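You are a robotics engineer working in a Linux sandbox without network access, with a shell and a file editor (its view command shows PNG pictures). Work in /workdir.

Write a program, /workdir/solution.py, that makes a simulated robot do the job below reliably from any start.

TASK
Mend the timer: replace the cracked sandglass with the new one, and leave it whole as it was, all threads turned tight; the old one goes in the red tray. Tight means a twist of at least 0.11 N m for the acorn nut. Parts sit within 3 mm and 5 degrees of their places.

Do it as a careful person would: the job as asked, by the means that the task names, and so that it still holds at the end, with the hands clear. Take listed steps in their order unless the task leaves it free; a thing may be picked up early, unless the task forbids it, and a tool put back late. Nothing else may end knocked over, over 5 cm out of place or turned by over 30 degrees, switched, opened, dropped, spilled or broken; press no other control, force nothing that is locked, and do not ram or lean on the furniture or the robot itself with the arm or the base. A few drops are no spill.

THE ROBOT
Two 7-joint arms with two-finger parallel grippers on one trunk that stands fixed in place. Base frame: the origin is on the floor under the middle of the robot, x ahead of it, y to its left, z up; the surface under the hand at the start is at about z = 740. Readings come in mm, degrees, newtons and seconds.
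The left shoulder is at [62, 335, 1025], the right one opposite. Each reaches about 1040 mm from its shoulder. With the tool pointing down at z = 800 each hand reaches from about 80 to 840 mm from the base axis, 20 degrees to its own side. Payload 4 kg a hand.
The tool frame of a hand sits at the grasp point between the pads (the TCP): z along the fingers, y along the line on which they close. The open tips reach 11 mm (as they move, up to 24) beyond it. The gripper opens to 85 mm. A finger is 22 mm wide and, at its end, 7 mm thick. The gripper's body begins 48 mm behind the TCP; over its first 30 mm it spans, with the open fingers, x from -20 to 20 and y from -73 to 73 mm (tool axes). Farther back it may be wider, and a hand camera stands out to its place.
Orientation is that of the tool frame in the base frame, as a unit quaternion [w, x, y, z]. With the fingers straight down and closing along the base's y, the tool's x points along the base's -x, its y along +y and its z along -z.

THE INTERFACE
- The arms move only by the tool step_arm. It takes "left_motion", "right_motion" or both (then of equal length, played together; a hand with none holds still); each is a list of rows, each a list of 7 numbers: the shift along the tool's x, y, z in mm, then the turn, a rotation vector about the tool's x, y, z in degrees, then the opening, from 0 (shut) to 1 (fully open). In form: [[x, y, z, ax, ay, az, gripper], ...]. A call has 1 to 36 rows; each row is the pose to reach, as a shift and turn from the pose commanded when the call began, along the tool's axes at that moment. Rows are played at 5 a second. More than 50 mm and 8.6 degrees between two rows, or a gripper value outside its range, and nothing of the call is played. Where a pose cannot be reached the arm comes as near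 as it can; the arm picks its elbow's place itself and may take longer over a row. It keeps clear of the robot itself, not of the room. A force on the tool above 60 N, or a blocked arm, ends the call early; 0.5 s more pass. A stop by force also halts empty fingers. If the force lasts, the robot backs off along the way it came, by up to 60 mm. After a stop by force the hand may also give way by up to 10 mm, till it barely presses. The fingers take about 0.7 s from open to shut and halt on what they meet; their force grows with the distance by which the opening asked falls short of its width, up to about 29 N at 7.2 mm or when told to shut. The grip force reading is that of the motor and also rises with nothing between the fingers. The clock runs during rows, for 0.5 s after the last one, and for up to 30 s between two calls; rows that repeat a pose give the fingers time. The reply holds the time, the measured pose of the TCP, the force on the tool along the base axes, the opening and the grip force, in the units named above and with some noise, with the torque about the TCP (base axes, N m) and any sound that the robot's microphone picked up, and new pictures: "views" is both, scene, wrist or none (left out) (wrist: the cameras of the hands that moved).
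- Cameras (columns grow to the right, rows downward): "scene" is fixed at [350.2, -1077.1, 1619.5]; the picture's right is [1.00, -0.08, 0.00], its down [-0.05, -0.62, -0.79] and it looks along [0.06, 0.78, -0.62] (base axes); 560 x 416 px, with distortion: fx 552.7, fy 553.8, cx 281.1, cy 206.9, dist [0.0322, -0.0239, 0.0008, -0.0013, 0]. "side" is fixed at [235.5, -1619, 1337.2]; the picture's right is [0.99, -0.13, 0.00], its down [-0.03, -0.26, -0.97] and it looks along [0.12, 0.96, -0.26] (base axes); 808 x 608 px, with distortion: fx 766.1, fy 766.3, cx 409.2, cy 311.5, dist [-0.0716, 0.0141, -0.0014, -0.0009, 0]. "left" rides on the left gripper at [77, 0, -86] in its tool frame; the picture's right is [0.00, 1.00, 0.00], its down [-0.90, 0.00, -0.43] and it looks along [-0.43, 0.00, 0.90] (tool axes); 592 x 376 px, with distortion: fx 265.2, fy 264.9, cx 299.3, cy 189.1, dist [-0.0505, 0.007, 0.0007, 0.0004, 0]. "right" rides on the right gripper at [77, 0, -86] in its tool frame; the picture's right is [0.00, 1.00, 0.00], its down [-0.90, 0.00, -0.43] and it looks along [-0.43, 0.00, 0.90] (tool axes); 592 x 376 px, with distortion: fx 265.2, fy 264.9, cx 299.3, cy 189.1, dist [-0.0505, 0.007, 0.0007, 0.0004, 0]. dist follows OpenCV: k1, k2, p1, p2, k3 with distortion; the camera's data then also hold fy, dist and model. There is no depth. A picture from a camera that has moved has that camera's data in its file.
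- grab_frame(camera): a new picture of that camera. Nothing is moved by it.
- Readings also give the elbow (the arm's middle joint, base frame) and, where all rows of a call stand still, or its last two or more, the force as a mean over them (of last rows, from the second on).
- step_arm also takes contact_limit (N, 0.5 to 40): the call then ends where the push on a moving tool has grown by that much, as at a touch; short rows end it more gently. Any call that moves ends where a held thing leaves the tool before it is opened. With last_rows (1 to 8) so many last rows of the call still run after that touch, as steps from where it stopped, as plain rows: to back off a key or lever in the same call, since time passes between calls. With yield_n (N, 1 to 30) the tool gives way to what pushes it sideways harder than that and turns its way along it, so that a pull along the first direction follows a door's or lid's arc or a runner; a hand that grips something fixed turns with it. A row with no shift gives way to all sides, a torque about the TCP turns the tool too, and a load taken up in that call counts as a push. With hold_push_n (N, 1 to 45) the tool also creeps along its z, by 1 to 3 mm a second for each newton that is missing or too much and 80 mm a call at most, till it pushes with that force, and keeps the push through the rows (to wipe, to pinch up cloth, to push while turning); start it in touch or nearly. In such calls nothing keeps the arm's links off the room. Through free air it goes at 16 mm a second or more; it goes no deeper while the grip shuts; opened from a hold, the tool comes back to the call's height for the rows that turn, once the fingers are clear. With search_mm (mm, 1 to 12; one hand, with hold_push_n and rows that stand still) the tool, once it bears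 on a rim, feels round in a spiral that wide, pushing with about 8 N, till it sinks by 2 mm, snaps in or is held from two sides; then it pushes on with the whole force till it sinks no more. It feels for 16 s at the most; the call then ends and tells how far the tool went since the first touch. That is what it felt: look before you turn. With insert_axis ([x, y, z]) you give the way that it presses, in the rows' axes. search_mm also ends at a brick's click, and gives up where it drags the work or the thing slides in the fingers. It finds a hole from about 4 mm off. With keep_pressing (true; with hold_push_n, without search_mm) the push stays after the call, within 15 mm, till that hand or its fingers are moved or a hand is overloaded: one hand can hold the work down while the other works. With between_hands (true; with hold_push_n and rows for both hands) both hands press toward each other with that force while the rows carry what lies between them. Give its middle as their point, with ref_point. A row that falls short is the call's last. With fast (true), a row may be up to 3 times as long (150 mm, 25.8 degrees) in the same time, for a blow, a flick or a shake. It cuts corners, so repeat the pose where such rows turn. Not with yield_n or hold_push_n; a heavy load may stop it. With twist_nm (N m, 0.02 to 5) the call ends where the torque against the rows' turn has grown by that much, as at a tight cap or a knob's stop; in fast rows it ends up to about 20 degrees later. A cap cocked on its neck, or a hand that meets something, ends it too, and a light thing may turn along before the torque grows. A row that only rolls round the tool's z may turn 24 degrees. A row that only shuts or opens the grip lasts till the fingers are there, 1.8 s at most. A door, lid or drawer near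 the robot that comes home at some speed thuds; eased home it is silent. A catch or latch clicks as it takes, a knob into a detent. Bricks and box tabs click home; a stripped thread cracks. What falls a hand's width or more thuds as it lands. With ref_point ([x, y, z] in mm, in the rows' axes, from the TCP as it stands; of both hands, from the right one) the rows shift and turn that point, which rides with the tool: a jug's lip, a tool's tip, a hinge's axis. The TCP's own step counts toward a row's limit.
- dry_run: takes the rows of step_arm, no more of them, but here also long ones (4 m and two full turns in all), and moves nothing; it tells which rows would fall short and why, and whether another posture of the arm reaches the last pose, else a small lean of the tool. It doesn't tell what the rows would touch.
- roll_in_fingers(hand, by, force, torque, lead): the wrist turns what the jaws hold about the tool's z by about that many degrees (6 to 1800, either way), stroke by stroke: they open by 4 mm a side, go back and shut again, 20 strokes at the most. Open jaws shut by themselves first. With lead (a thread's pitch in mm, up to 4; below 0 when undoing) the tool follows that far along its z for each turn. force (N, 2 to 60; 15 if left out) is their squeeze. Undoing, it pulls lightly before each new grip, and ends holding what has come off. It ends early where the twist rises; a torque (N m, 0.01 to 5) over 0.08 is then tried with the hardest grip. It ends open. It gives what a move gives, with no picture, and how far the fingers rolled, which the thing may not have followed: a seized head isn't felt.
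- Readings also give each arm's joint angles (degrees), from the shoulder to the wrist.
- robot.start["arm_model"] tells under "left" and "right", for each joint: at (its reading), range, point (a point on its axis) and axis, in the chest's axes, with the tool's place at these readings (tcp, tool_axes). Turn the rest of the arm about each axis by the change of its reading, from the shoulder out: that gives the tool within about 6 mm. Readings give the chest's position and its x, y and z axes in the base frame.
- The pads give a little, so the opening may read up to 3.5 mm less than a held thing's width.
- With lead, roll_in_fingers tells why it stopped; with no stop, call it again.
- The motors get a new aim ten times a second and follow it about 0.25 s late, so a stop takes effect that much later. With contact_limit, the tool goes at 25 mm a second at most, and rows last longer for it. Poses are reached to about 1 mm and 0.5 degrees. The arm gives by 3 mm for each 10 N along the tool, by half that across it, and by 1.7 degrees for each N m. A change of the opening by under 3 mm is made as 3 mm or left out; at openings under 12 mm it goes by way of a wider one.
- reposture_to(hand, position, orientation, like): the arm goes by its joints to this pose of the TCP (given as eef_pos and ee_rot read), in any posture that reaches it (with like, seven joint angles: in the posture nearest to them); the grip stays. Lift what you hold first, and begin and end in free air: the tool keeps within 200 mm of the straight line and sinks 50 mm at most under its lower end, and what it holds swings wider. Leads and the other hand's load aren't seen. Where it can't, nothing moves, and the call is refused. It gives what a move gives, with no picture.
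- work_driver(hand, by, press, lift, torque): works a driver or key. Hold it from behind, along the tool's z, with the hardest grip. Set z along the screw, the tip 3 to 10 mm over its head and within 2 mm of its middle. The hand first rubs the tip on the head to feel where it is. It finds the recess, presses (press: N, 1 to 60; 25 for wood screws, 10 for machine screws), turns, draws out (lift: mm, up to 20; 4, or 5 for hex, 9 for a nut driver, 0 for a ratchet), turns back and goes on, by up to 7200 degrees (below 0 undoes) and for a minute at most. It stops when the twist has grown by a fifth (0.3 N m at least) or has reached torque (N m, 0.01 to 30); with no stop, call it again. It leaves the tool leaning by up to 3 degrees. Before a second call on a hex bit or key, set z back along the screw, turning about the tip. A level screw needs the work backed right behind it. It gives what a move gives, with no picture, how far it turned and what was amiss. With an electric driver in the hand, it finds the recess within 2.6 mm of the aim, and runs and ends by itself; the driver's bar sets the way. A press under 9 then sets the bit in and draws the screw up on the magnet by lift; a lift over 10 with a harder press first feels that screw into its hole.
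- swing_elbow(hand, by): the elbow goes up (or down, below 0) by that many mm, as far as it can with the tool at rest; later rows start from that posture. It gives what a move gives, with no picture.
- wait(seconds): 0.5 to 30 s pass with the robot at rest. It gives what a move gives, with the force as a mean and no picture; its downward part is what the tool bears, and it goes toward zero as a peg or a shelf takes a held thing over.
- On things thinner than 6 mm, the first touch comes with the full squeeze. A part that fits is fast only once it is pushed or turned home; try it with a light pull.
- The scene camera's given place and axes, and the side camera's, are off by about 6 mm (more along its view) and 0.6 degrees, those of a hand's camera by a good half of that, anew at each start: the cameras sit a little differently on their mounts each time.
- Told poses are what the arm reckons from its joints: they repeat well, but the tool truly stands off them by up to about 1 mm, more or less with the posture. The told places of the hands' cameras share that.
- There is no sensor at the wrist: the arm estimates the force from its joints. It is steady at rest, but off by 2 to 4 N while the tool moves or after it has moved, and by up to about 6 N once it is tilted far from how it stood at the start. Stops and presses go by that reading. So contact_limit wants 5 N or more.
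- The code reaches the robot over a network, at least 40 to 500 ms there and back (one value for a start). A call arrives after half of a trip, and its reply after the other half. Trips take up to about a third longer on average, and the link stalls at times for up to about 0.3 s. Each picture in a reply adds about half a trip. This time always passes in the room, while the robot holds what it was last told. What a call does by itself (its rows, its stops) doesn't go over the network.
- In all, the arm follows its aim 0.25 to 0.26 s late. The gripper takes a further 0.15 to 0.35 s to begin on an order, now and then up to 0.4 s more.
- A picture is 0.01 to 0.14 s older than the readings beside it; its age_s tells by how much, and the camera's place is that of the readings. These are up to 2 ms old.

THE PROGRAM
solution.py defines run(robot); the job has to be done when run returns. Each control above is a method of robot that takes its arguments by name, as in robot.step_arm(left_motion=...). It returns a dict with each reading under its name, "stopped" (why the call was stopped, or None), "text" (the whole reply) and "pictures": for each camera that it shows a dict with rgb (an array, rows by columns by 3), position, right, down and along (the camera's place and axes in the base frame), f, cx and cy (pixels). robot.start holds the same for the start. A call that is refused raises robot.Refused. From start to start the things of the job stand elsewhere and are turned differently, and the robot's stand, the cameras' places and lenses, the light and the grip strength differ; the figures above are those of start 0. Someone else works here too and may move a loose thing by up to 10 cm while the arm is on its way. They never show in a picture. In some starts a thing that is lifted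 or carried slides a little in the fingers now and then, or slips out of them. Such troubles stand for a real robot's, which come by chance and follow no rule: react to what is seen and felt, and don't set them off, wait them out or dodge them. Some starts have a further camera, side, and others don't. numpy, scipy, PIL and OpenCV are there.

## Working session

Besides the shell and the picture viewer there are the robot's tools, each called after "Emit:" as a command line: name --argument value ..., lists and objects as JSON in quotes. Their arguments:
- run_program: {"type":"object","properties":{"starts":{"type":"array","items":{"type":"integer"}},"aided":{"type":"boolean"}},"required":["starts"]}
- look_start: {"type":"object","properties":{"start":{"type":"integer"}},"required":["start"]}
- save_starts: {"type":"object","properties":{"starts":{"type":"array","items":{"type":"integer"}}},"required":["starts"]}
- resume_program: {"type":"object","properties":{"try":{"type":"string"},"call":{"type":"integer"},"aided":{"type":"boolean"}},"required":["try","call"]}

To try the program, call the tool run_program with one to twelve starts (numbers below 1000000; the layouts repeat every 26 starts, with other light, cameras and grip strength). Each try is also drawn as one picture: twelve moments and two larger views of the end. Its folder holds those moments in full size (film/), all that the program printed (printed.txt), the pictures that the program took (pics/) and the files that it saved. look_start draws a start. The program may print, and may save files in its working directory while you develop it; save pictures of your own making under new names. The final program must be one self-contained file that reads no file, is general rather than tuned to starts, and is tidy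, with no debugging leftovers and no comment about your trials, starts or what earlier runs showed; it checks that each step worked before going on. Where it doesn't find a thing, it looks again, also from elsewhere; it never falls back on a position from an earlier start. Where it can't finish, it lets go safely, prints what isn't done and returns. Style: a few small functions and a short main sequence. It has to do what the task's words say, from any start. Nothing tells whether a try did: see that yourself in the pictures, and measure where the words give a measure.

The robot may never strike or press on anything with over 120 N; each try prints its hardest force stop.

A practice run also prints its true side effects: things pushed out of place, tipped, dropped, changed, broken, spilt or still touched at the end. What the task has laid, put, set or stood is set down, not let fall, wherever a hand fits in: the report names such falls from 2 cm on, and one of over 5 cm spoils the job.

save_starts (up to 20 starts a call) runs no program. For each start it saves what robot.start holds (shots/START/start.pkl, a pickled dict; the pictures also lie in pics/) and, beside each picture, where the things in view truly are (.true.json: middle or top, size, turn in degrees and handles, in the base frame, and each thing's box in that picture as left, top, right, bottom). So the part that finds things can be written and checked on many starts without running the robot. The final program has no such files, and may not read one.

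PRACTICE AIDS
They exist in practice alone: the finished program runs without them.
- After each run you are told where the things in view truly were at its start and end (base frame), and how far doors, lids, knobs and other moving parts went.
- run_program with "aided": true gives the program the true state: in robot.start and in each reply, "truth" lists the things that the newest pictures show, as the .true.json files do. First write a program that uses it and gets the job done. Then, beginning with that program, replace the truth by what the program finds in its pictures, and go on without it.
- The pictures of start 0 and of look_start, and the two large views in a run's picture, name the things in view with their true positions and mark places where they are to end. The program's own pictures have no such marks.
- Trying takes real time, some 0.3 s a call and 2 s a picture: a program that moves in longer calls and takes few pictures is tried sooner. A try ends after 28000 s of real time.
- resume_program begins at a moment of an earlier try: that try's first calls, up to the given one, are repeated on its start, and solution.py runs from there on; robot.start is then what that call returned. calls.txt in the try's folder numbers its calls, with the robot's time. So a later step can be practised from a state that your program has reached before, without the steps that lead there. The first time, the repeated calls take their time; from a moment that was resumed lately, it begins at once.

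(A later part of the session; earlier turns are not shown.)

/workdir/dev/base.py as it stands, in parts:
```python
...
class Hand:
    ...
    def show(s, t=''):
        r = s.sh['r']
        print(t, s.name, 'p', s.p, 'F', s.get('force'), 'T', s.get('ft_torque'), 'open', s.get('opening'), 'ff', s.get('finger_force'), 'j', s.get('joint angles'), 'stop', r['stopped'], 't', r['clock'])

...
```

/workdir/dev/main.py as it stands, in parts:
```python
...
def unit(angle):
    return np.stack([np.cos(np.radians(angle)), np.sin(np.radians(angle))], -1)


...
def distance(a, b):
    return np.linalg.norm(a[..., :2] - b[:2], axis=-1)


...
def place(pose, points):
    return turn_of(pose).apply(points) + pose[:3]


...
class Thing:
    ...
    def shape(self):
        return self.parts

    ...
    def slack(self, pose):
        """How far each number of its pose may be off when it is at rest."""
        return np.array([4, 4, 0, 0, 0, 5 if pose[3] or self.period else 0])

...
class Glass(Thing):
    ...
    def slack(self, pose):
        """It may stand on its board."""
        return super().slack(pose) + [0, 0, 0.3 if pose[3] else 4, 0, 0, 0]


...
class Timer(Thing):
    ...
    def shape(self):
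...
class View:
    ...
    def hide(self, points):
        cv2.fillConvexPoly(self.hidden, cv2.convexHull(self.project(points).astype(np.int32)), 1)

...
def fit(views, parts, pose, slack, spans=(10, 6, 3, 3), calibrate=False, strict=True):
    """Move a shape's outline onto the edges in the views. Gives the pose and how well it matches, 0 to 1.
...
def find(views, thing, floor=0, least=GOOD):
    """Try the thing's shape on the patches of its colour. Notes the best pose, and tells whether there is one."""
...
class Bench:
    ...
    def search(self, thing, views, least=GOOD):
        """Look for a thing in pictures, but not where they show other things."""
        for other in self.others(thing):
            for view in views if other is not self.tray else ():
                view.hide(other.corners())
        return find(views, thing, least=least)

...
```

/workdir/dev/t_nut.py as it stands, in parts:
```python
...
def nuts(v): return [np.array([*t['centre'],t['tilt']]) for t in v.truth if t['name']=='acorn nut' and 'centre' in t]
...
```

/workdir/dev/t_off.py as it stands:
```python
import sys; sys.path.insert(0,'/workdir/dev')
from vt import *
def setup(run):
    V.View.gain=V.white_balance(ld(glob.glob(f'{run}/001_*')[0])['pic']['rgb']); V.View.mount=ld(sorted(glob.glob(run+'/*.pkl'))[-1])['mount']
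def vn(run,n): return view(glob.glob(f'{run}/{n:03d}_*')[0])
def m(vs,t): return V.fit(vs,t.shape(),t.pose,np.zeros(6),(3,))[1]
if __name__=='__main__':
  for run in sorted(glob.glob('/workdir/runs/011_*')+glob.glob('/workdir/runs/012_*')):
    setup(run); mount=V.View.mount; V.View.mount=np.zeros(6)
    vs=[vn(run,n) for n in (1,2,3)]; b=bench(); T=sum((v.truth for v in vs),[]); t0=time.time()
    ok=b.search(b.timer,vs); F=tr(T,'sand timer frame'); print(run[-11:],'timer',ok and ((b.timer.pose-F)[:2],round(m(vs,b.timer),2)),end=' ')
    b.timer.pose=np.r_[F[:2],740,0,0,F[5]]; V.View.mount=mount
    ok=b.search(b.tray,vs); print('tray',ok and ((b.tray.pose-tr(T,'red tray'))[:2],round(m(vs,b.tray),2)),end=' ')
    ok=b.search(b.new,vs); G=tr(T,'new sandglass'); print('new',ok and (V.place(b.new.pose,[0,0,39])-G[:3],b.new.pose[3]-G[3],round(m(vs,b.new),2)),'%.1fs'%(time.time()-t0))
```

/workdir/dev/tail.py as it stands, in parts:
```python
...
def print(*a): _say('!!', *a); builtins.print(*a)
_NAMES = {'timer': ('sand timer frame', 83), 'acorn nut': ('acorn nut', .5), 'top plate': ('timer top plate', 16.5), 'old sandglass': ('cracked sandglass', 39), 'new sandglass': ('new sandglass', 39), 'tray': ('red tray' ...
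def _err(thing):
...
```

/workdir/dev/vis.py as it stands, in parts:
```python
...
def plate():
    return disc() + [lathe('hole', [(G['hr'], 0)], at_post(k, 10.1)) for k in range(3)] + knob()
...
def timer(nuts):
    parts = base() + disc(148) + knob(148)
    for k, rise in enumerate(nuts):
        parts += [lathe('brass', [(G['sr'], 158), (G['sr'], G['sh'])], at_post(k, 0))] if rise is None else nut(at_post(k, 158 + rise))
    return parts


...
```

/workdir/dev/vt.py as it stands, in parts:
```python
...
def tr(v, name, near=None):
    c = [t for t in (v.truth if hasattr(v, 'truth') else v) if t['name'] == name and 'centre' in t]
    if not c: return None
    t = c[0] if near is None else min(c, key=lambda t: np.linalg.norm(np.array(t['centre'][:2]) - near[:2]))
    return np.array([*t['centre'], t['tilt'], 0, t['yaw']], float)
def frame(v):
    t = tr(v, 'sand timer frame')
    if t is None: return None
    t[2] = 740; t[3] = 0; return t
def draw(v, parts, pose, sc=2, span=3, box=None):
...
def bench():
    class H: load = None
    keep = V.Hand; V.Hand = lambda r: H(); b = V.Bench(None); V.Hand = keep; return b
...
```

```bash
cd /workdir/runs; for p in "63 between" "52 close" "33 moved" "24 not.in.the.tray"; do set -- $p; echo "=== $p"; grep -v "find timer 1" 014_start$1/log.txt | grep -B14 -A10 "!!.*$2" | cut -c1-210; done
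```

```text
=== 63 between
928    zfit -1.14 m 0.96
928  #99 held acorn nut [-0.7  0.  15.9] [949.8  -0.1   0.5] m 0.96 err [-0.  -1.3 -0.7] tilt 1
928  #99 spot timer [533.3 222.7 739.7 -22.4] m 0.09 err [ 1.3  0.7 -0.3] tilt 0 dyaw 0.6 hand [531.8 222.4 965.7] 301 -0 j3 77.3
932    zfit 0.27 m 0.96
932  #100 held acorn nut [-0.7  0.  15.7] [930.6  -0.    0.4] m 0.96 err [ 0.4 -1.  -0.9] tilt 1
932  #100 spot timer [533.1 222.4 739.5 -22.4] m 0.17 err [ 1.1  0.4 -0.5] tilt 0 dyaw 0.6 hand [563.2 183.7 946.3] 305 0 j3 74.5
934    zfit 0.06 m 0.93
934  #101 held acorn nut [-0.7  0.  15.6] [920.2  -0.5   0.1] m 0.93 err [ 0.8 -0.9 -0.3] tilt 0
934  #101 spot timer [533.1 222.6 739.6 -22.4] m 0.09 err [ 1.1  0.6 -0.4] tilt 0 dyaw 0.6 hand [563.5 183.9 935.8] 305 0 j3 73.9
939    stop [563.3, 183.9, 931.3] [0.4, -0.3, 0.7] stopped in row 9 (left hand): the force on the tool changed by as much as was asked; the commanded pose now li 
944    zfit -0.63 m 0.84
944  #102 held acorn nut [-0.7  0.  16.2] [913.2  -0.4   0.6] m 0.84 err [ 1.4 -0.1 -1.3] tilt 0
969  find timer 3 0 >0.35 3.6s True [533.7 222.7 740.8   0.    0.  -22.2] m 0.73 err [-0.3  0.7  0.8] tilt 0 dyaw -0.2
969  #106 spot timer [533.7 222.7 740.8 -22.2] m 0.15 err [-0.3  0.7  0.8] tilt 0 dyaw -0.2 hand [ 455.1  415.4 1129.7] 78 -0 j3 45.1
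969 !! screw_on: the nut is not between the fingers
985  #107 spot timer [534.8 222.6 739.6 -22.7] m 0.14 err [ 0.8  0.6 -0.4] tilt 0 dyaw -0.7 hand [565.1 183.3 964.7] 324 0 j3 33.0
988  #108 spot timer [535.  222.2 739.7 -22.5] m 0.11 err [ 1.   0.2 -0.3] tilt 0 dyaw -0.5 hand [565.1 182.4 950.2] 324 0 j3 32.7
988    zfit 0.70 m 0.74
991  #109 spot timer [534.4 222.  740.3 -22.2] m 0.12 err [0.4 0.  0.3] tilt 0 dyaw -0.2 hand [565.5 182.4 929.5] 324 0 j3 32.2
1007  #110 spot timer [534.3 222.1 740.3 -22.2] m 0.14 err [0.3 0.1 0.3] tilt 0 dyaw -0.2 hand [564.7 182.4 928.4] 324 0 j3 75.3
1022  #111 spot timer [534.8 222.2 740.4 -21.9] m 0.11 err [0.8 0.2 0.4] tilt 0 dyaw 0.1 hand [565.  182.6 926.8] 324 0 j3 78.2
1039  #112 spot timer [535.2 221.8 740.3 -21.4] m 0.11 err [ 0.2 -0.2  0.3] tilt 0 dyaw 0.6 hand [565.8 182.7 927.4] 324 -0 j3 76.4
1055  #113 spot timer [535.8 221.8 740.3 -20.8] m 0.11 err [-0.2 -0.2  0.3] tilt 0 dyaw 0.2 hand [566.1 182.5 926.3] 324 0 j3 77.6
1071  #114 spot timer [535.9 221.9 740.3 -20.7] m 0.12 err [-0.1 -0.1  0.3] tilt 0 dyaw 0.3 hand [566.7 182.1 925.7] 324 0 j3 79.3
1109    stop [567.9, 183.0, 923.2] [1.9, 0.9, 0.5] the twist at the wrist rose to the torque asked for 452.0
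=== 52 close
559  #61 held top plate [-0.  -0.3 38.5] [744.1  -0.1   0.1] m 0.99 err [-0.   0.2 -0.4] tilt 0 dyaw 0.3
567  #62 held top plate [-0.1  0.  38.2] [927.1  -0.5  -0.1] m 0.94 err [ 0.  -0.4  0.6] tilt 0 dyaw -0.3
567  #62 spot timer [343.3 -39.2 739.7 -14.4] m 0.89 err [-0.7 -0.2 -0.3] tilt 0 dyaw -0.4 hand [429.   45.8 965.3] 173 -0 j3 45.7
570  #63 held top plate [ 0.  -0.4 38.4] [919.8  -0.1  -0.3] m 0.92 err [1.  0.5 0.3] tilt 0 dyaw -0.6
570  #63 spot timer [343.3 -39.2 739.7 -14.4] m 0.20 err [-0.7 -0.2 -0.3] tilt 0 dyaw -0.4 hand [343.6 -38.6 958.2] 188 -0 j3 45.2
571  #64 held top plate [ 0.   0.1 38.6] [909.4   0.3   0.5] m 0.92 err [ 0.2  0.  -0.1] tilt 0 dyaw 0.0
571  #64 spot timer [343.3 -39.2 739.7 -14.4] m 0.18 err [-0.7 -0.2 -0.3] tilt 0 dyaw -0.4 hand [343.3 -39.9 948. ] 188 0 j3 44.6
578    stop [343.2, -38.4, 926.5] [1.4, 0.5, -0.3] stopped in row 26 (left hand): the force on the tool changed by as much as was asked; the commanded pose now l 
579  #65 held top plate [ 0.  -0.3 38.5] [888.   -0.1  -0.1] m 0.94 err [ 0.6 -0.4  0.5] tilt 0 dyaw -0.6
582 == screw_on 860
584  #66 spot acorn nut [ 562.1    8.5  750.5 -129.8] m 0.88 err [-0.9  0.5  0. ] tilt 0 hand [564.7   7.9 964.5] 180 0 j3 43.6
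584   room acorn nut 180 0 -> 30
584  take acorn nut wrist 180 lean 0 lies False
592  #67 spot acorn nut [ 562.8    8.4  750.5 -129.8] m 0.93 err [-0.2  0.4  0. ] tilt 0 hand [562.    8.3 815.4] 180 -0 j3 39.4
598 !! screw_on: the fingers did not close on the part
610  find acorn nut 1 0 >0.50 0.1s True [ 470.8  -10.   750.5    0.     0.  -129.8] m 0.89 err [-1.2  0.   0. ] tilt 0
610  #68 spot acorn nut [ 470.8  -10.   750.5 -129.8] m 0.93 err [-1.2  0.   0. ] tilt 0 hand [563.1   9.1 964.8] 180 -0 j3 -0.5
612  #69 spot acorn nut [ 471.1   -9.9  750.5 -129.8] m 0.88 err [-0.9  0.1  0. ] tilt 0 hand [471.   -9.4 966.3] 180 -0 j3 -3.1
612   room acorn nut 180 0 -> 16
612  take acorn nut wrist 180 lean 0 lies False
620  #70 spot acorn nut [ 471.6  -10.   750.5 -129.8] m 0.93 err [-0.4  0.   0. ] tilt 0 hand [470.3 -10.1 815.5] 180 0 j3 -3.2
626  #71 held acorn nut [ 0.2 -0.3 15.4] [750.5   0.    0. ] m 0.95 err [-0.1  0.2  0. ] tilt 0
635    zfit 0.63 m 0.80
635  #72 held acorn nut [ 0.2 -0.3 14.8] [949.3  -0.1  -0.6] m 0.80 err [-0.5 -0.1  0.8] tilt 0
635  #72 spot timer [343.7 -38.8 740.  -14.5] m 0.90 err [-0.3  0.2  0. ] tilt 0 dyaw -0.5 hand [342.7 -38.2 964.1] 310 0 j3 21.6
=== 33 moved
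612  #66 held top plate [-0.2  0.1 37.8] [926.6  -0.1   0.4] m 0.93 err [0.  0.2 0.1] tilt 0 dyaw 0.0
612  #66 spot timer [509.   42.6 739.2   7.9] m 0.86 err [-0.  -0.4 -0.8] tilt 0 dyaw -0.1 hand [554.3 154.1 964.4] 177 0 j3 36.0
616  #67 held top plate [ 0.1  0.1 37.7] [920.    0.1   0.1] m 0.82 err [ 0.3 -0.3  0.5] tilt 0 dyaw 0.2
616  #67 spot timer [508.9  42.6 739.2   7.9] m 0.95 err [-0.1 -0.4 -0.8] tilt 0 dyaw -0.1 hand [508.9  42.9 957.7] 190 -0 j3 33.9
617  #68 held top plate [-0.1  0.1 37.9] [908.9  -0.4   0.3] m 0.85 err [ 0.1  0.  -0.6] tilt 1 dyaw 0.6
617  #68 spot timer [508.8  42.7 739.2   7.9] m 0.95 err [-0.2 -0.3 -0.8] tilt 0 dyaw -0.1 hand [509.   43.2 946.8] 190 -0 j3 35.0
624    stop [508.4, 42.8, 925.7] [0.1, -1.8, 0.7] stopped in row 24 (left hand): the force on the tool changed by as much as was asked; the commanded pose now l 
624  #69 held top plate [-0.   0.  37.9] [887.8  -0.1   0.5] m 0.86 err [ 0.7 -0.4 -0.7] tilt 0 dyaw -0.2
627 == screw_on 909
629  #70 spot acorn nut [ 479.6  272.1  750.5 -124.8] m 0.88 err [-1.4  1.1  0. ] tilt 0 hand [481.5 271.3 965.9] 180 0 j3 42.8
629   room acorn nut 180 0 -> 26
629  take acorn nut wrist 180 lean 0 lies False
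638  find acorn nut 1 0 >0.50 0.2s True [ 492.   205.6  750.5    0.     0.  -124.8] m 0.87 err [-0.  -0.4  0. ] tilt 0
638  #71 spot acorn nut [ 492.   205.6  750.5 -124.8] m 0.91 err [-0.  -0.4  0. ] tilt 0 hand [480.  272.6 815.4] 180 0 j3 34.2
638 !! screw_on: the acorn nut has moved
648  #72 spot acorn nut [ 491.6  206.8  750.5 -124.8] m 0.87 err [-0.4  0.8  0. ] tilt 0 hand [491.3 206.2 965.4] 180 -0 j3 4.5
648   room acorn nut 180 0 -> 5
648  take acorn nut wrist 180 lean 0 lies False
656  #73 spot acorn nut [ 491.7  206.1  750.5 -124.8] m 0.89 err [-0.3  0.1  0. ] tilt 0 hand [491.5 205.8 815.2] 180 -0 j3 3.3
662  #74 held acorn nut [-0.1 -0.1 15.3] [750.5   0.    0. ] m 0.95 err [-0.2  0.5  0. ] tilt 0
671    zfit 0.04 m 0.92
671  #75 held acorn nut [-0.1 -0.1 15.3] [949.9  -0.2  -0.2] m 0.92 err [ 0.5 -0.2 -0.6] tilt 1
671  #75 spot timer [508.5  42.5 739.6   7.5] m 0.17 err [-0.5 -0.5 -0.4] tilt 0 dyaw -0.5 hand [509.6  42.9 965.2] 309 0 j3 28.8
674    zfit -0.30 m 0.92
674  #76 held acorn nut [-0.1 -0.1 15.6] [930.3  -0.    0.1] m 0.92 err [ 0.2  0.3 -0.2] tilt 0
=== 24 not.in.the.tray
626  #51 held top plate [-0.1 -0.1 38.2] [783.8   0.    0.3] m 0.98 err [-0.5 -0.1  0.3] tilt 0 dyaw -0.3
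632    stop [611.9, 559.9, 782.4] [1.1, -1.9, -1.4] stopped in row 14 (left hand): the force on the tool changed by as much as was asked; the commanded pose now l 
636 == discard_old_glass 947
640  #52 spot timer [659.6 126.4 740.    3.9] m 0.82 err [-0.4  0.4 -0. ] tilt 0 dyaw -0.1 hand [659.6 125.4 964.6] 233 -0 j3 9.9
640  take old sandglass wrist 233 lean -25 lies False
645  #53 spot timer [659.6 126.3 740.1   3.7] m 0.84 err [-0.4  0.3  0.1] tilt 0 dyaw -0.3 hand [660.  127.1 926. ] 233 -25 j3 20.9
652  #54 held old sandglass [-39.1  -0.3  84.1] [783.5   0.    0.2] m 0.97 err [-0.3 -0.  -0.5] tilt 0
661  #55 held old sandglass [-40.5   0.9  86.4] [942.9   1.8  -1.9] m 0.70 err [-2.7 -2.3 -4.1] tilt 4
661  #55 spot tray [ 573.6 -108.6  740.    59.9] m 0.94 err [-0.4  0.4  0. ] tilt 0 hand [ 575.3 -107.3 1038.4] 180 -25 j3 -7.4
663  #56 held old sandglass [-39.6   1.2  84.9] [811.2   0.5  -1. ] m 0.64 err [-6.2 -3.  -5.8] tilt 6
669    stop [579.1, -111.3, 859.3] [-0.8, -0.4, 0.4] stopped in row 16 (left hand): the force on the tool changed by as much as was asked; the commanded pose now l 
673  #57 spot tray [ 573.4 -108.3  740.    59.8] m 0.91 err [-0.6  0.7  0. ] tilt 0 hand [ 579.3 -111.6  965.4] 180 -21 j3 -6.7
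673  find old sandglass 1 0 >0.50 0.9s True [509.4 -88.9 765.5  90.    0.  283. ] m 0.53 err [-113.6    0.3  -43.5] tilt 0
673  #58 spot old sandglass [509.4 -88.9 765.5 283. ] m 0.38 err [-113.6    0.3  -43.5] tilt 0 hand [ 579.3 -111.6  965.4] 180 -21 j3 -6.7
673 !! discard_old_glass: the old sandglass is not in the tray
684  find old sandglass 1 0 >0.50 0.2s True [642.1 -57.2 765.5  90.    0.  107.3] m 0.77 err [ 94.4  52.3 -43.5] tilt 0
684  #59 spot old sandglass [642.1 -57.2 765.5 107.3] m 0.80 err [ 94.4  52.3 -43.5] tilt 0 hand [ 432.7 -106.   964.3] 183 0 j3 -7.0
688    SHORT [716.6 -34.1] 965.0 197.2526945474695 0 at [637.3 -53.3 966. ] 179 -0 [33.5, 69.0, 3.0, 2.4, -3.1, 108.2, -32.8]
688  find old sandglass 1 0 >0.50 0.2s True [ 506.3 -123.5  765.5   90.     0.   328.9] m 0.76 err [-98.9 -58.9 -43.5] tilt 0
688  #60 spot old sandglass [ 506.3 -123.5  765.5  328.9] m 0.76 err [-98.9 -58.9 -43.5] tilt 0 hand [637.3 -53.3 966. ] 213 -0 j3 3.0
691  find old sandglass 1 0 >0.50 0.2s True [599.5 -49.2 765.6  90.    0.   38.8] m 0.81 err [ 38.9  18.3 -43.4] tilt 0
691  #61 spot old sandglass [599.5 -49.2 765.6  38.8] m 0.78 err [ 38.9  18.3 -43.4] tilt 0 hand [ 465.4 -190.5  964.6] 231 -0 j3 2.8
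694    SHORT [ 648.4 -110.1] 965.0 128.75433157322905 0 at [ 564.2 -146.   964.4] 152 -0 [43.2, 69.3, 0.1, 2.1, -0.2, 108.2, -14.9]
694  find old sandglass 1 0 >0.50 0.2s True [553.  -41.  765.5  90.    0.  213.5] m 0.83 err [-53.5  89.5 -43.5] tilt 0
694  #62 spot old sandglass [553.  -41.  765.5 213.5] m 0.83 err [-53.5  89.5 -43.5] tilt 0 hand [ 564.2 -146.   964.4] 195 -0 j3 0.1
```

```bash
cd /workdir/dev; cat > t_a.py <<'E'
from t_off import *
ims=[]
for run,n,g in [('014_start30',10,'new'),('014_start44',10,'new'),('014_start57',10,'new'),('014_start68',10,'new'),('014_start58',10,'new'),('014_start73',10,'new')]:
    run='/workdir/runs/'+run; setup(run); v=vn(run,n); b=bench(); T=sum((vn(run,k).truth for k in (1,2,3,9)),[]); G=tr(T,'new sandglass')
    b.search(b.new,[vn(run,k) for k in (1,2,3)]); p,q=V.fit([vn(run,9)],b.new.shape(),b.new.pose,b.new.slack(b.new.pose)); p2,q2=V.fit([v],b.new.shape(),p,b.new.slack(p)); print(run[-2:],v.f,p,q,p2,q2,V.fit([v],b.new.shape(),p,b.new.slack(p),strict=False)[1])
    ims.append(draw(v,b.new.shape(),p,1))
show(ims,3)
E
OMP_NUM_THREADS=1 python3 t_a.py
```

```text
30 /workdir/runs/014_start30/010_stand_new_glass.pkl [366.3  323.04 766.17  90.     0.   260.7 ] 0.6090420300150514 [366.35 323.25 766.15  90.     0.   259.54] 0.25 0.30123266439543583
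44 /workdir/runs/014_start44/010_stand_new_glass.pkl [424.33 370.57 764.75  90.     0.   256.62] 0.5801829846774 [424.88 371.26 764.74  90.     0.   256.85] 0.34945678118684126 0.4852844862137646
57 /workdir/runs/014_start57/010_stand_new_glass.pkl [366.12 305.59 765.7   90.     0.   264.21] 0.6285802681037128 [368.05 306.02 765.58  90.     0.   264.34] 0.25727413321260595 0.4865105118506905
68 /workdir/runs/014_start68/010_stand_new_glass.pkl [480.84 139.82 765.29  90.     0.    12.82] 0.8979341066163429 [480.35 140.47 765.19  90.     0.    12.91] 0.68698961597436 0.8266057584893937
58 /workdir/runs/014_start58/010_stand_new_glass.pkl [413.14 208.61 765.48  90.     0.   269.81] 0.586169217955546 [415.56 209.26 765.32  90.     0.   269.92] 0.25629862884444293 0.4803050659394903
73 /workdir/runs/014_start73/010_stand_new_glass.pkl [420.92 276.24 764.98  90.     0.   278.85] 0.7417270914112011 [421.46 275.84 764.72  90.     0.   278.9 ] 0.42003622630439225 0.5572319577162564
```

View /tmp/m.png

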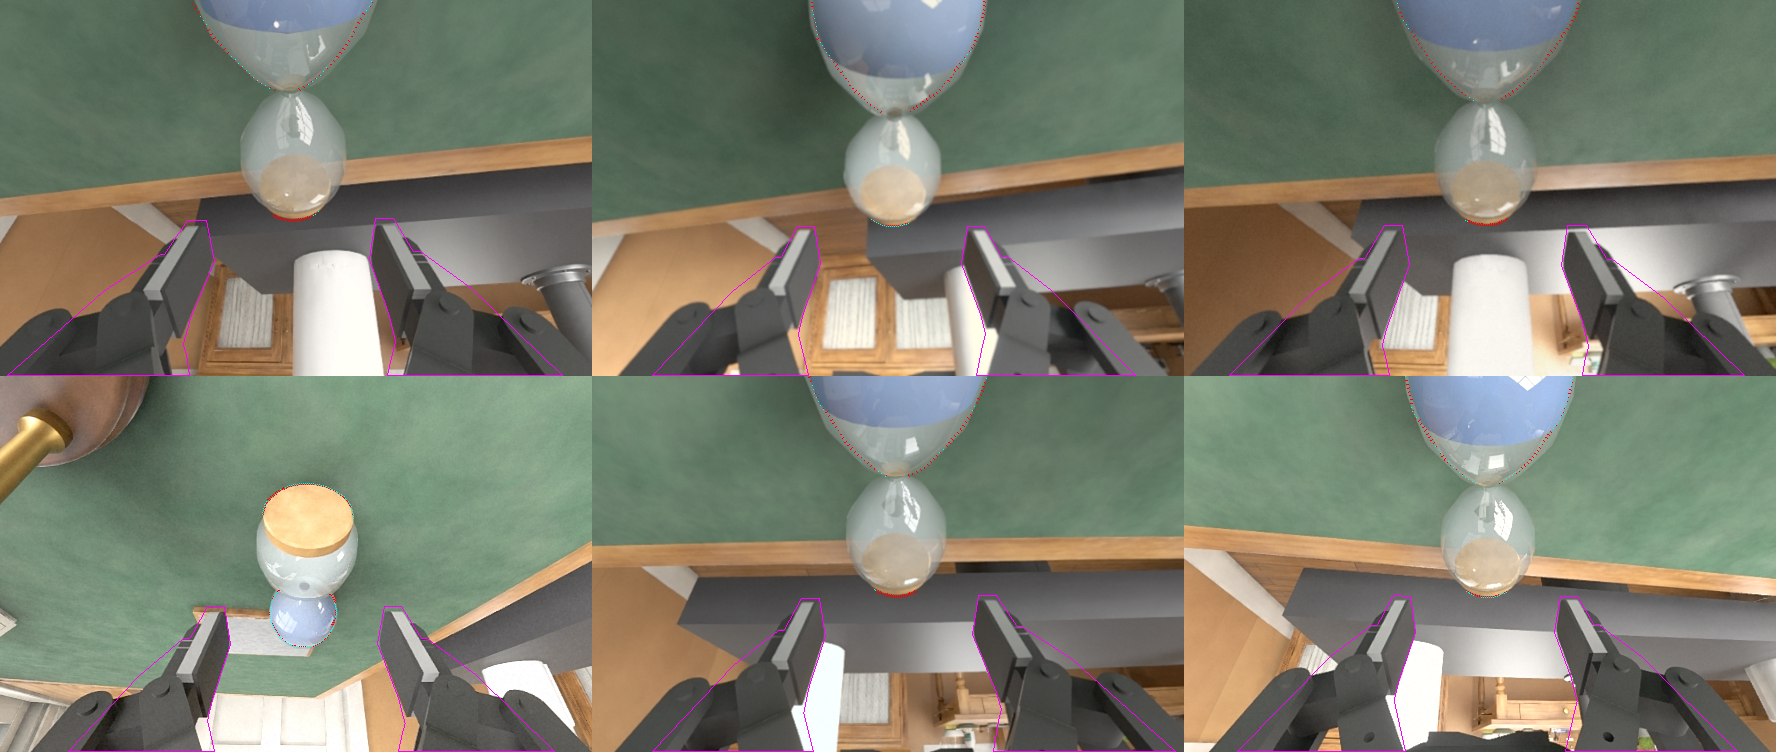

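```bash
cd /workdir/dev; cat > t_b.py <<'E'
from t_off import *
def state(v,b):
    for t,h in zip((b.plate,b.old,b.new,*b.nuts),v.d['homes']): t.home=h
    b.timer.pose=frame(v)
ims=[]
run='/workdir/runs/014_start63'; setup(run)
for n in 103,109:
    v=vn(run,n); b=bench(); state(v,b); print(v.d['homes'], V.fit([v],b.timer.shape(),b.timer.pose,b.timer.slack(0))); ims.append(draw(v,b.timer.shape(),b.timer.pose,2)[:,200:1000])
run='/workdir/runs/014_start24'; setup(run)
for n in 58,59:
    v=vn(run,n); b=bench(); G=tr(v,'cracked sandglass'); p=np.r_[G[:2],G[2]-39,0,0,0]; print(G,V.fit([v],b.old.shape(),p,b.old.slack(p)),V.fit([v],b.old.shape(),p+[-8,-8,0,0,0,0],b.old.slack(p)), V.find([v],b.old), b.old.pose); ims.append(draw(v,b.old.shape(),p,2)[:,200:1000])
show(ims,2)
E
OMP_NUM_THREADS=1 python3 t_b.py; grep -v "find timer 1" ../runs/014_start73/log.txt | sed -n '/stand_new_glass [0-9]/,/draw_timer/p;/== insert_new/,/== replace/p' | cut -c1-190 | grep -v " find "
```

```text
[array([  0.,   0., 148.]), None, array([ 0.,  0., 44.]), array([  0. ,  50. , 168.5]), array([-43.3, -25. , 168.5]), array([ 43.3 , -25.  , 173.75])] (array([ 534.82,  222.58,  738.84,    0.  ,    0.  , -141.99]), np.float64(0.45468537331481684))
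[array([  0.,   0., 148.]), None, array([ 0.,  0., 44.]), array([  0. ,  50. , 168.5]), array([-43.3, -25. , 168.5]), array([ 43.3 , -25.  , 173.45])] (array([ 535.03,  222.36,  739.37,    0.  ,    0.  , -142.01]), np.float64(0.4410639342175219))
[585. -98. 809.   0.   0. 175.] (array([582.43, -96.15, 766.52,   0.  ,   0.  ,   0.  ]), np.float64(0.8518518518518519)) (array([581.87, -98.89, 770.61,   0.  ,   0.  ,   0.  ]), np.float64(0.4457831325301205)) True [651.19 101.49 765.58  90.     0.   340.98]
[585. -98. 809.   0.   0. 175.] (array([584.91, -96.6 , 767.9 ,   0.  ,   0.  ,   0.  ]), np.float64(0.9772727272727273)) (array([ 579.56, -104.87,  771.59,    0.  ,    0.  ,    0.  ]), np.float64(0.23632195359362085)) True [642.13 -57.23 765.48  90.     0.   107.24]
39 == stand_new_glass 42
46  #9 spot new sandglass [420.9 276.2 765.  278.9] m 0.78 err [-0.7  0.2 -0. ] tilt 90 hand [342.  263.9 965.6] 142 0 j3 8.8
46   room new sandglass 17 30.0 -> -6
46   room new sandglass 197 30.0 -> 31
46  take new sandglass wrist 197 lean 30.0 lies True
56  #10 spot new sandglass [421.1 275.7 764.3 278.9] m 0.93 err [38.1  5.7 38.3] tilt 90 hand [343.7 264.9 818.1] 202 30 j3 15.2
56 !! stand_new_glass: the new sandglass has moved
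65 == draw_timer_near 65
607 == insert_new_glass 906
612  #57 spot new sandglass [421.  276.2 765.3 278. ] m 0.21 err [-0.6  0.8  0.3] tilt 90 hand [421.8 275.6 963.2] 137 -1 j3 -0.2
615  #58 spot new sandglass [420.6 276.3 765.2 278.9] m 0.77 err [-0.9  0.3  0.2] tilt 90 hand [344.1 265.5 964.8] 141 0 j3 -2.3
615   room new sandglass 17 30.0 -> -6
615   room new sandglass 197 30.0 -> 31
615  take new sandglass wrist 197 lean 30.0 lies True
625  #59 spot new sandglass [417.9 275.  766.2 279. ] m 0.09 err [34.9  5.  40.2] tilt 90 hand [343.7 264.  818.2] 202 30 j3 6.9
625 !! insert_new_glass: the new sandglass has moved
637  #60 spot new sandglass [421.  276.  765.2 278.4] m 0.17 err [-0.6  0.3  0.2] tilt 90 hand [417.4 274.7 964.5] 138 -0 j3 -3.1
640  #61 spot new sandglass [420.7 276.2 765.2 278.9] m 0.75 err [-0.8  0.2  0.2] tilt 90 hand [344.1 264.8 965. ] 141 0 j3 -5.1
640   room new sandglass 17 30.0 -> -6
640   room new sandglass 197 30.0 -> 31
640  take new sandglass wrist 197 lean 30.0 lies True
650  #62 spot new sandglass [421.  276.3 765.9 278.9] m 0.79 err [38.   6.3 39.9] tilt 90 hand [343.1 263.7 818.2] 202 30 j3 4.7
650 !! insert_new_glass: the new sandglass has moved
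661  #63 spot new sandglass [421.  276.1 765.3 278.2] m 0.19 err [-0.6  0.5  0.3] tilt 90 hand [420.6 276.9 965.7] 137 0 j3 0.3
663  #64 spot new sandglass [420.9 276.1 765.2 278.8] m 0.75 err [-0.6  0.1  0.2] tilt 90 hand [343.8 265.2 964.7] 141 0 j3 -2.0
663   room new sandglass 17 30.0 -> -6
663   room new sandglass 197 30.0 -> 31
663  take new sandglass wrist 197 lean 30.0 lies True
674  #65 spot new sandglass [421.3 276.3 766.1 279. ] m 0.07 err [38.3  6.3 40.1] tilt 90 hand [344.2 263.8 818.9] 202 30 j3 6.6
674 !! insert_new_glass: the new sandglass has moved
685  #66 spot new sandglass [420.9 276.1 765.3 278.3] m 0.16 err [-0.7  0.5  0.3] tilt 90 hand [420.5 276.7 965.1] 137 0 j3 -0.2
688  #67 spot new sandglass [420.7 276.2 765.2 278.8] m 0.75 err [-0.8  0.2  0.2] tilt 90 hand [344.2 264.2 965.1] 141 -0 j3 -2.4
688   room new sandglass 17 30.0 -> -6
688   room new sandglass 197 30.0 -> 31
688  take new sandglass wrist 197 lean 30.0 lies True
698  #68 spot new sandglass [421.8 276.1 764.9 278.9] m 0.08 err [ 0.3  0.1 -0.1] tilt 90 hand [342.6 264.8 817.9] 202 30 j3 6.6
705  #69 held new sandglass [ 69.   -0.4 -35.6] [764.3  91.3  -0.5] m 0.58 err [ 0.3 -0.3 -1.5] tilt 90
717  #70 held new sandglass [ 69.5  -0.2 -34.4] [804.2  89.4  -0.4] m 0.63 err [-0.4 -0.3 -1.3] tilt 88
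722    stop [433.4, 755.1, 768.3] [1.1, 1.5, 1.1] stopped in row 15 (left hand): the force on the tool changed by as much as was asked; the commanded pose now l 
730  #71 spot new sandglass [484.2 697.3 765.4 221.3] m 0.15 err [-0.5  0.5  0.4] tilt 90 hand [433.1 756.1 964.9] 143 -0 j3 8.8
730   room new sandglass 270 30.0 -> 12
730   room new sandglass 90 30.0 -> 13
730  take new sandglass wrist 270 lean 30.0 lies True
742  #72 spot new sandglass [485.5 696.7 765.1 221.3] m 0.75 err [0.7 0.  0.1] tilt 90 hand [432.4 755.  817.7] 263 30 j3 21.2
748  #73 held new sandglass [-65.8   0.4  42.1] [764.4  89.6  -0.1] m 0.77 err [ 1.5  0.1 -0.3] tilt 90
759    SHORT None None 90 None at [483.6 696.  965. ] 258 30 [-50.9, 62.8, -10.9, 24.8, -7.7, 117.2, -36.5]
764  #74 held new sandglass [-65.4   0.2  43. ] [806.   -0.5   0.1] m 0.99 err [ 0.4  0.3 -1. ] tilt 1
769    stop [483.5, 692.8, 843.1] [0.7, 0.0, 1.4] stopped in row 13 (left hand): the force on the tool changed by as much as was asked; the commanded pose now l 
776  #75 spot new sandglass [483.8 695.  764.4 168.6] m 0.21 err [-0.2 -1.  -1.6] tilt 0 hand [484.  696.  965.2] 218 0 j3 -3.4
776   room new sandglass 218 0 -> 26
776  take new sandglass wrist 218 lean 0 lies False
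781  #76 spot new sandglass [484.  695.2 765.4 168.6] m 0.87 err [ 0.  -0.8 -0.6] tilt 0 hand [484.1 694.7 906.4] 218 -0 j3 -2.6
788  #77 held new sandglass [ 0.2 -0.  91.4] [765.6  -0.4  -0.2] m 0.98 err [ 0.3 -0.3 -0.4] tilt 0
799  #78 held new sandglass [-0.9 -0.4 91.5] [946.5  -0.3  -0.2] m 0.87 err [-0.2  0.5 -0.5] tilt 0
799  #78 spot timer [620.9  36.2 739.7  20.6] m 0.81 err [-1.1  0.2 -0.3] tilt 0 dyaw -0.4 hand [ 511.8   -5.4 1038. ] 148 -1 j3 -41.9
804  #79 held new sandglass [-0.6 -0.2 91.1] [803.6   0.   -0.1] m 0.94 err [-0.8 -0.5 -0.4] tilt 0
804  #79 spot timer [620.9  35.7 739.7  20.7] m 0.65 err [-1.1 -0.3 -0.3] tilt 0 dyaw -0.3 hand [619.4  36.5 894.7] 138 -0 j3 -38.3
806  #80 held new sandglass [-0.4 -0.3 91.4] [794.   -0.1  -0.1] m 0.95 err [ 0.  -0.4 -0. ] tilt 0
806  #80 spot timer [621.1  35.5 739.7  20.7] m 0.77 err [-0.9 -0.5 -0.3] tilt 0 dyaw -0.3 hand [621.2  35.6 885.4] 138 -0 j3 -38.0
810    stop [620.6, 35.6, 875.3] [1.7, -0.2, 1.1] stopped in row 13 (left hand): the force on the tool changed by as much as was asked; the commanded pose now l 
812  #81 held new sandglass [-1.  -0.1 91.6] [783.7   0.2  -0.4] m 0.99 err [-0.5  0.2 -0.3] tilt 0
815 == replace_plate 1074
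```

View /tmp/m.png

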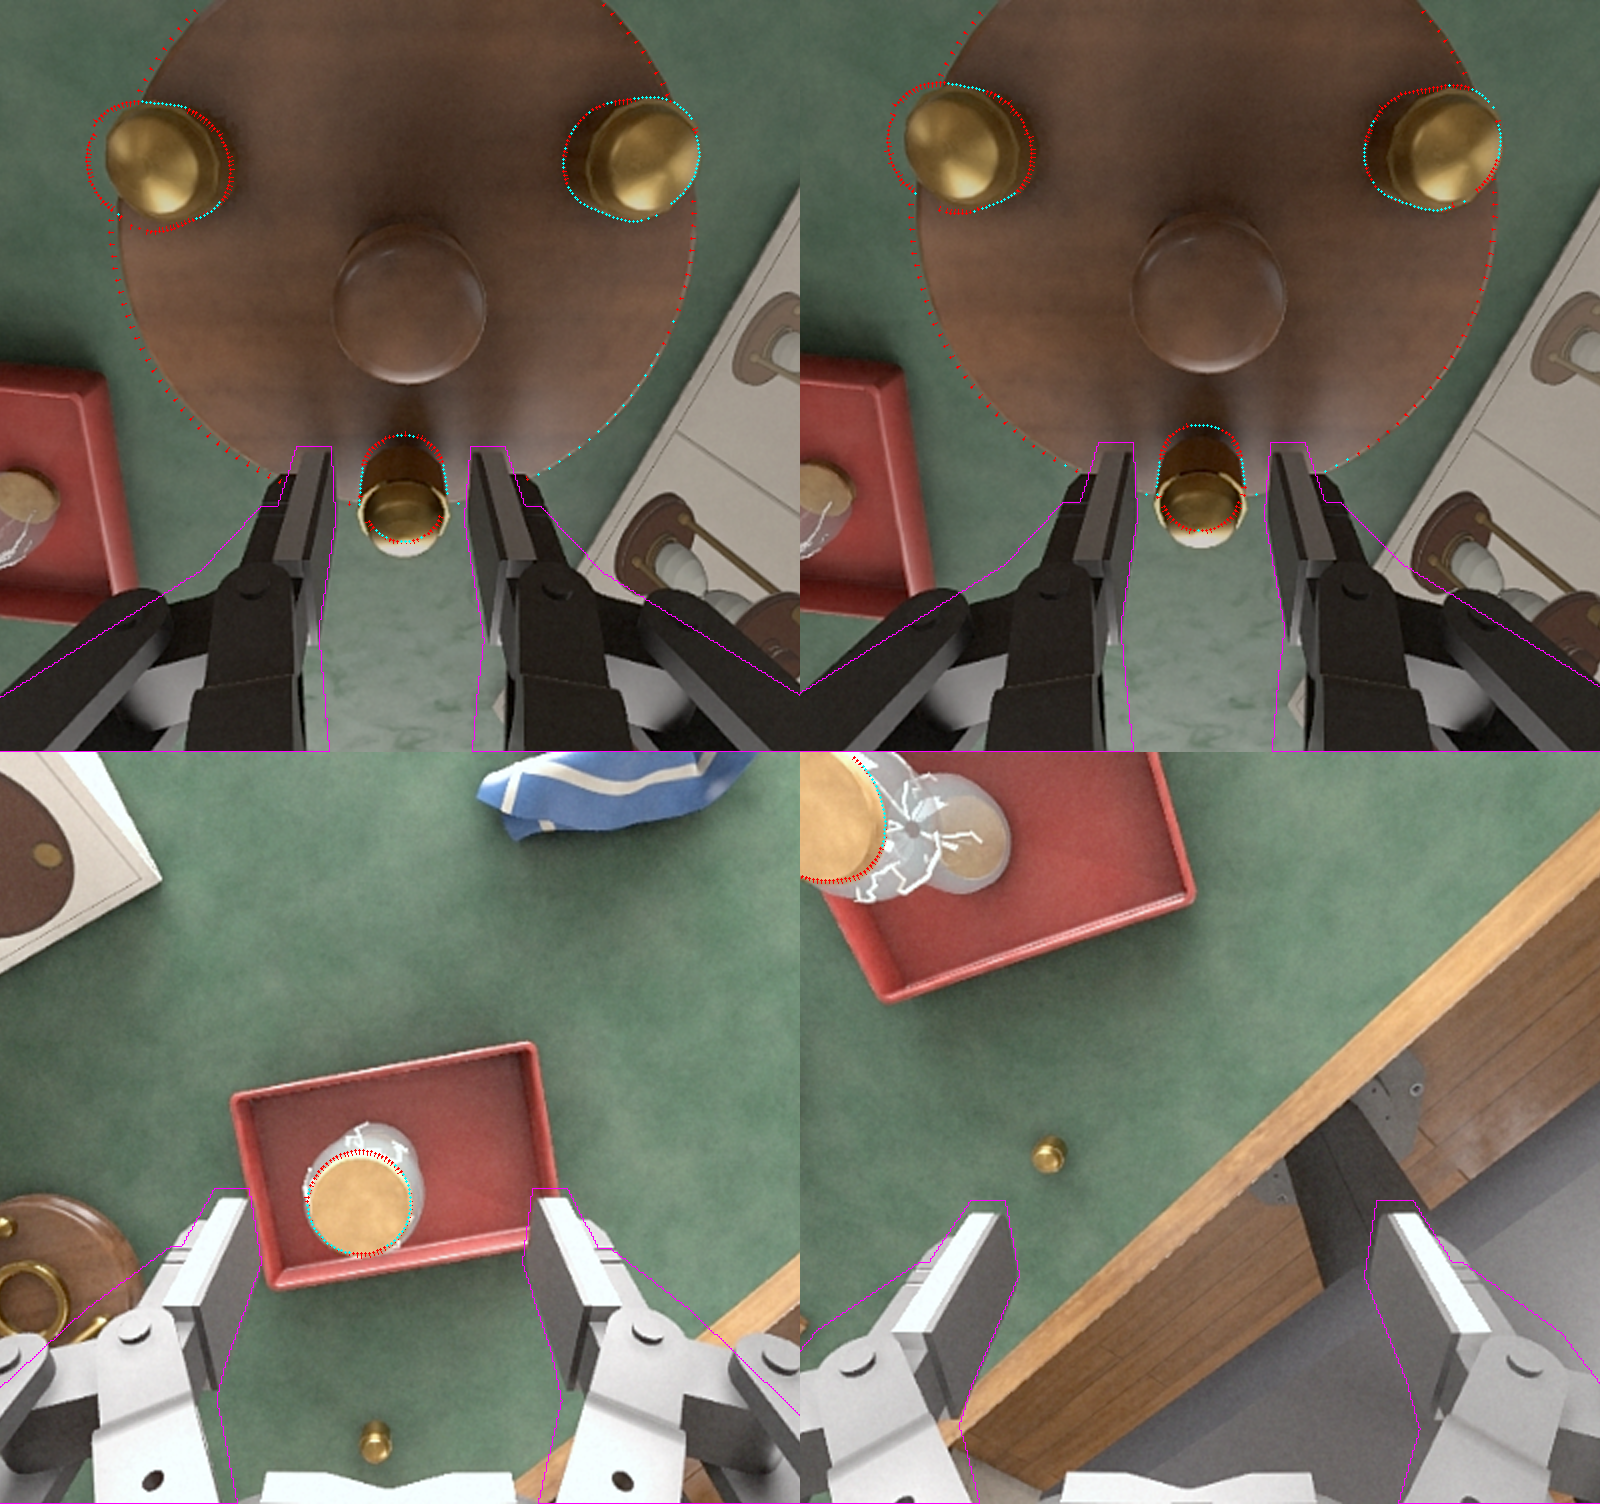

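```bash
cd /workdir/dev; cat > t_c.py <<'E'
from t_off import *
import re
rng=np.random.default_rng(0); res={}
for run in sorted(glob.glob('/workdir/runs/014_*'))[int(sys.argv[1])::2]:
    setup(run)
    for l in open(run+'/log.txt'):
        mm=re.search(r'#(\d+) spot timer \[([^\]]*)\]',l)
        if not mm or int(mm[1])<9 or int(mm[1])%2: continue
        v=vn(run,int(mm[1])); b=bench(); x=np.array(mm[2].split(),float)
        if v.tcp[2]>1100: continue
        for t,h in zip((b.plate,b.old,b.new,*b.nuts),v.d['homes']): t.home=h
        if v.d['load']:
            th={'acorn nut':b.nuts[0],'top plate':b.plate,'new sandglass':b.new,'old sandglass':b.old}.get(v.d['load'][0])
            if th is None or th is not b.nuts[0] and V.distance(v.tcp,x)<30: continue
            for _,p in th.parts: v.hide(V.place(v.d['load'][1],p))
        p0=np.r_[x[:3],0,0,x[3]]; t=b.timer; kind='plate on' if b.plate.home is not None else 'plate off'
        for d in 0,8,20,60:
            g=p0+np.r_[d*V.unit(rng.uniform(0,360)),0,0,0,0]
            p,q=V.fit([v],t.shape(),g,t.slack(g),strict=False); qs=V.fit([v],t.shape(),p,np.zeros(6),(3,))[1]
            ok=V.distance(p,p0)<1.5 and abs(p[5]-p0[5])<2
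            res.setdefault((kind,d,bool(ok)),[]).append((q,qs))
for k in sorted(res):
    a=np.array(res[k]); print(k,len(a),'loose',np.quantile(a[:,0],[0,.05,.5,.95,1]),'strict',np.quantile(a[:,1],[0,.05,.5,.95,1]))
E
export OMP_NUM_THREADS=1; (python3 t_c.py 0 > /tmp/a & python3 t_c.py 1 > /tmp/b; wait); cat /tmp/a; echo; cat /tmp/b
```

```text
('plate off', 0, True) 10 loose [0.86 0.87 0.91 0.94 0.95] strict [0.8  0.81 0.87 0.92 0.94]
('plate off', 8, False) 5 loose [0.24 0.24 0.27 0.44 0.46] strict [0.22 0.22 0.26 0.42 0.44]
('plate off', 8, True) 5 loose [0.54 0.6  0.9  0.91 0.91] strict [0.8  0.8  0.84 0.9  0.9 ]
('plate off', 20, False) 10 loose [0.09 0.1  0.16 0.3  0.36] strict [0.05 0.07 0.13 0.2  0.22]
('plate off', 60, False) 10 loose [0.09 0.1  0.14 0.18 0.19] strict [0.04 0.05 0.1  0.13 0.13]
('plate on', 0, True) 164 loose [0.61 0.67 0.87 0.94 0.97] strict [0.37 0.49 0.77 0.89 0.96]
('plate on', 8, False) 119 loose [0.13 0.14 0.22 0.74 0.79] strict [0.07 0.1  0.16 0.3  0.42]
('plate on', 8, True) 45 loose [0.41 0.45 0.86 0.95 0.98] strict [0.27 0.34 0.77 0.9  0.96]
('plate on', 20, False) 164 loose [0.09 0.1  0.14 0.19 0.23] strict [0.04 0.07 0.11 0.17 0.19]
('plate on', 60, False) 164 loose [0.03 0.07 0.12 0.2  0.25] strict [0.02 0.05 0.1  0.17 0.23]

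('plate off', 0, True) 6 loose [0.86 0.87 0.88 0.91 0.91] strict [0.81 0.81 0.82 0.87 0.87]
('plate off', 8, False) 1 loose [0.2 0.2 0.2 0.2 0.2] strict [0.12 0.12 0.12 0.12 0.12]
('plate off', 8, True) 5 loose [0.48 0.56 0.87 0.9  0.9 ] strict [0.28 0.39 0.82 0.87 0.87]
('plate off', 20, False) 6 loose [0.1  0.11 0.18 0.22 0.22] strict [0.1  0.11 0.15 0.19 0.2 ]
('plate off', 60, False) 6 loose [0.09 0.1  0.14 0.18 0.19] strict [0.05 0.05 0.09 0.14 0.14]
('plate on', 0, True) 103 loose [0.7  0.72 0.82 0.92 0.96] strict [0.46 0.59 0.72 0.86 0.96]
('plate on', 8, False) 67 loose [0.1  0.13 0.2  0.71 0.77] strict [0.04 0.08 0.16 0.29 0.43]
('plate on', 8, True) 36 loose [0.5  0.59 0.85 0.93 0.97] strict [0.44 0.52 0.73 0.86 0.95]
('plate on', 20, False) 103 loose [0.07 0.09 0.14 0.2  0.24] strict [0.04 0.06 0.12 0.18 0.22]
('plate on', 60, False) 103 loose [0.05 0.06 0.13 0.2  0.28] strict [0.03 0.05 0.1  0.17 0.27]
```

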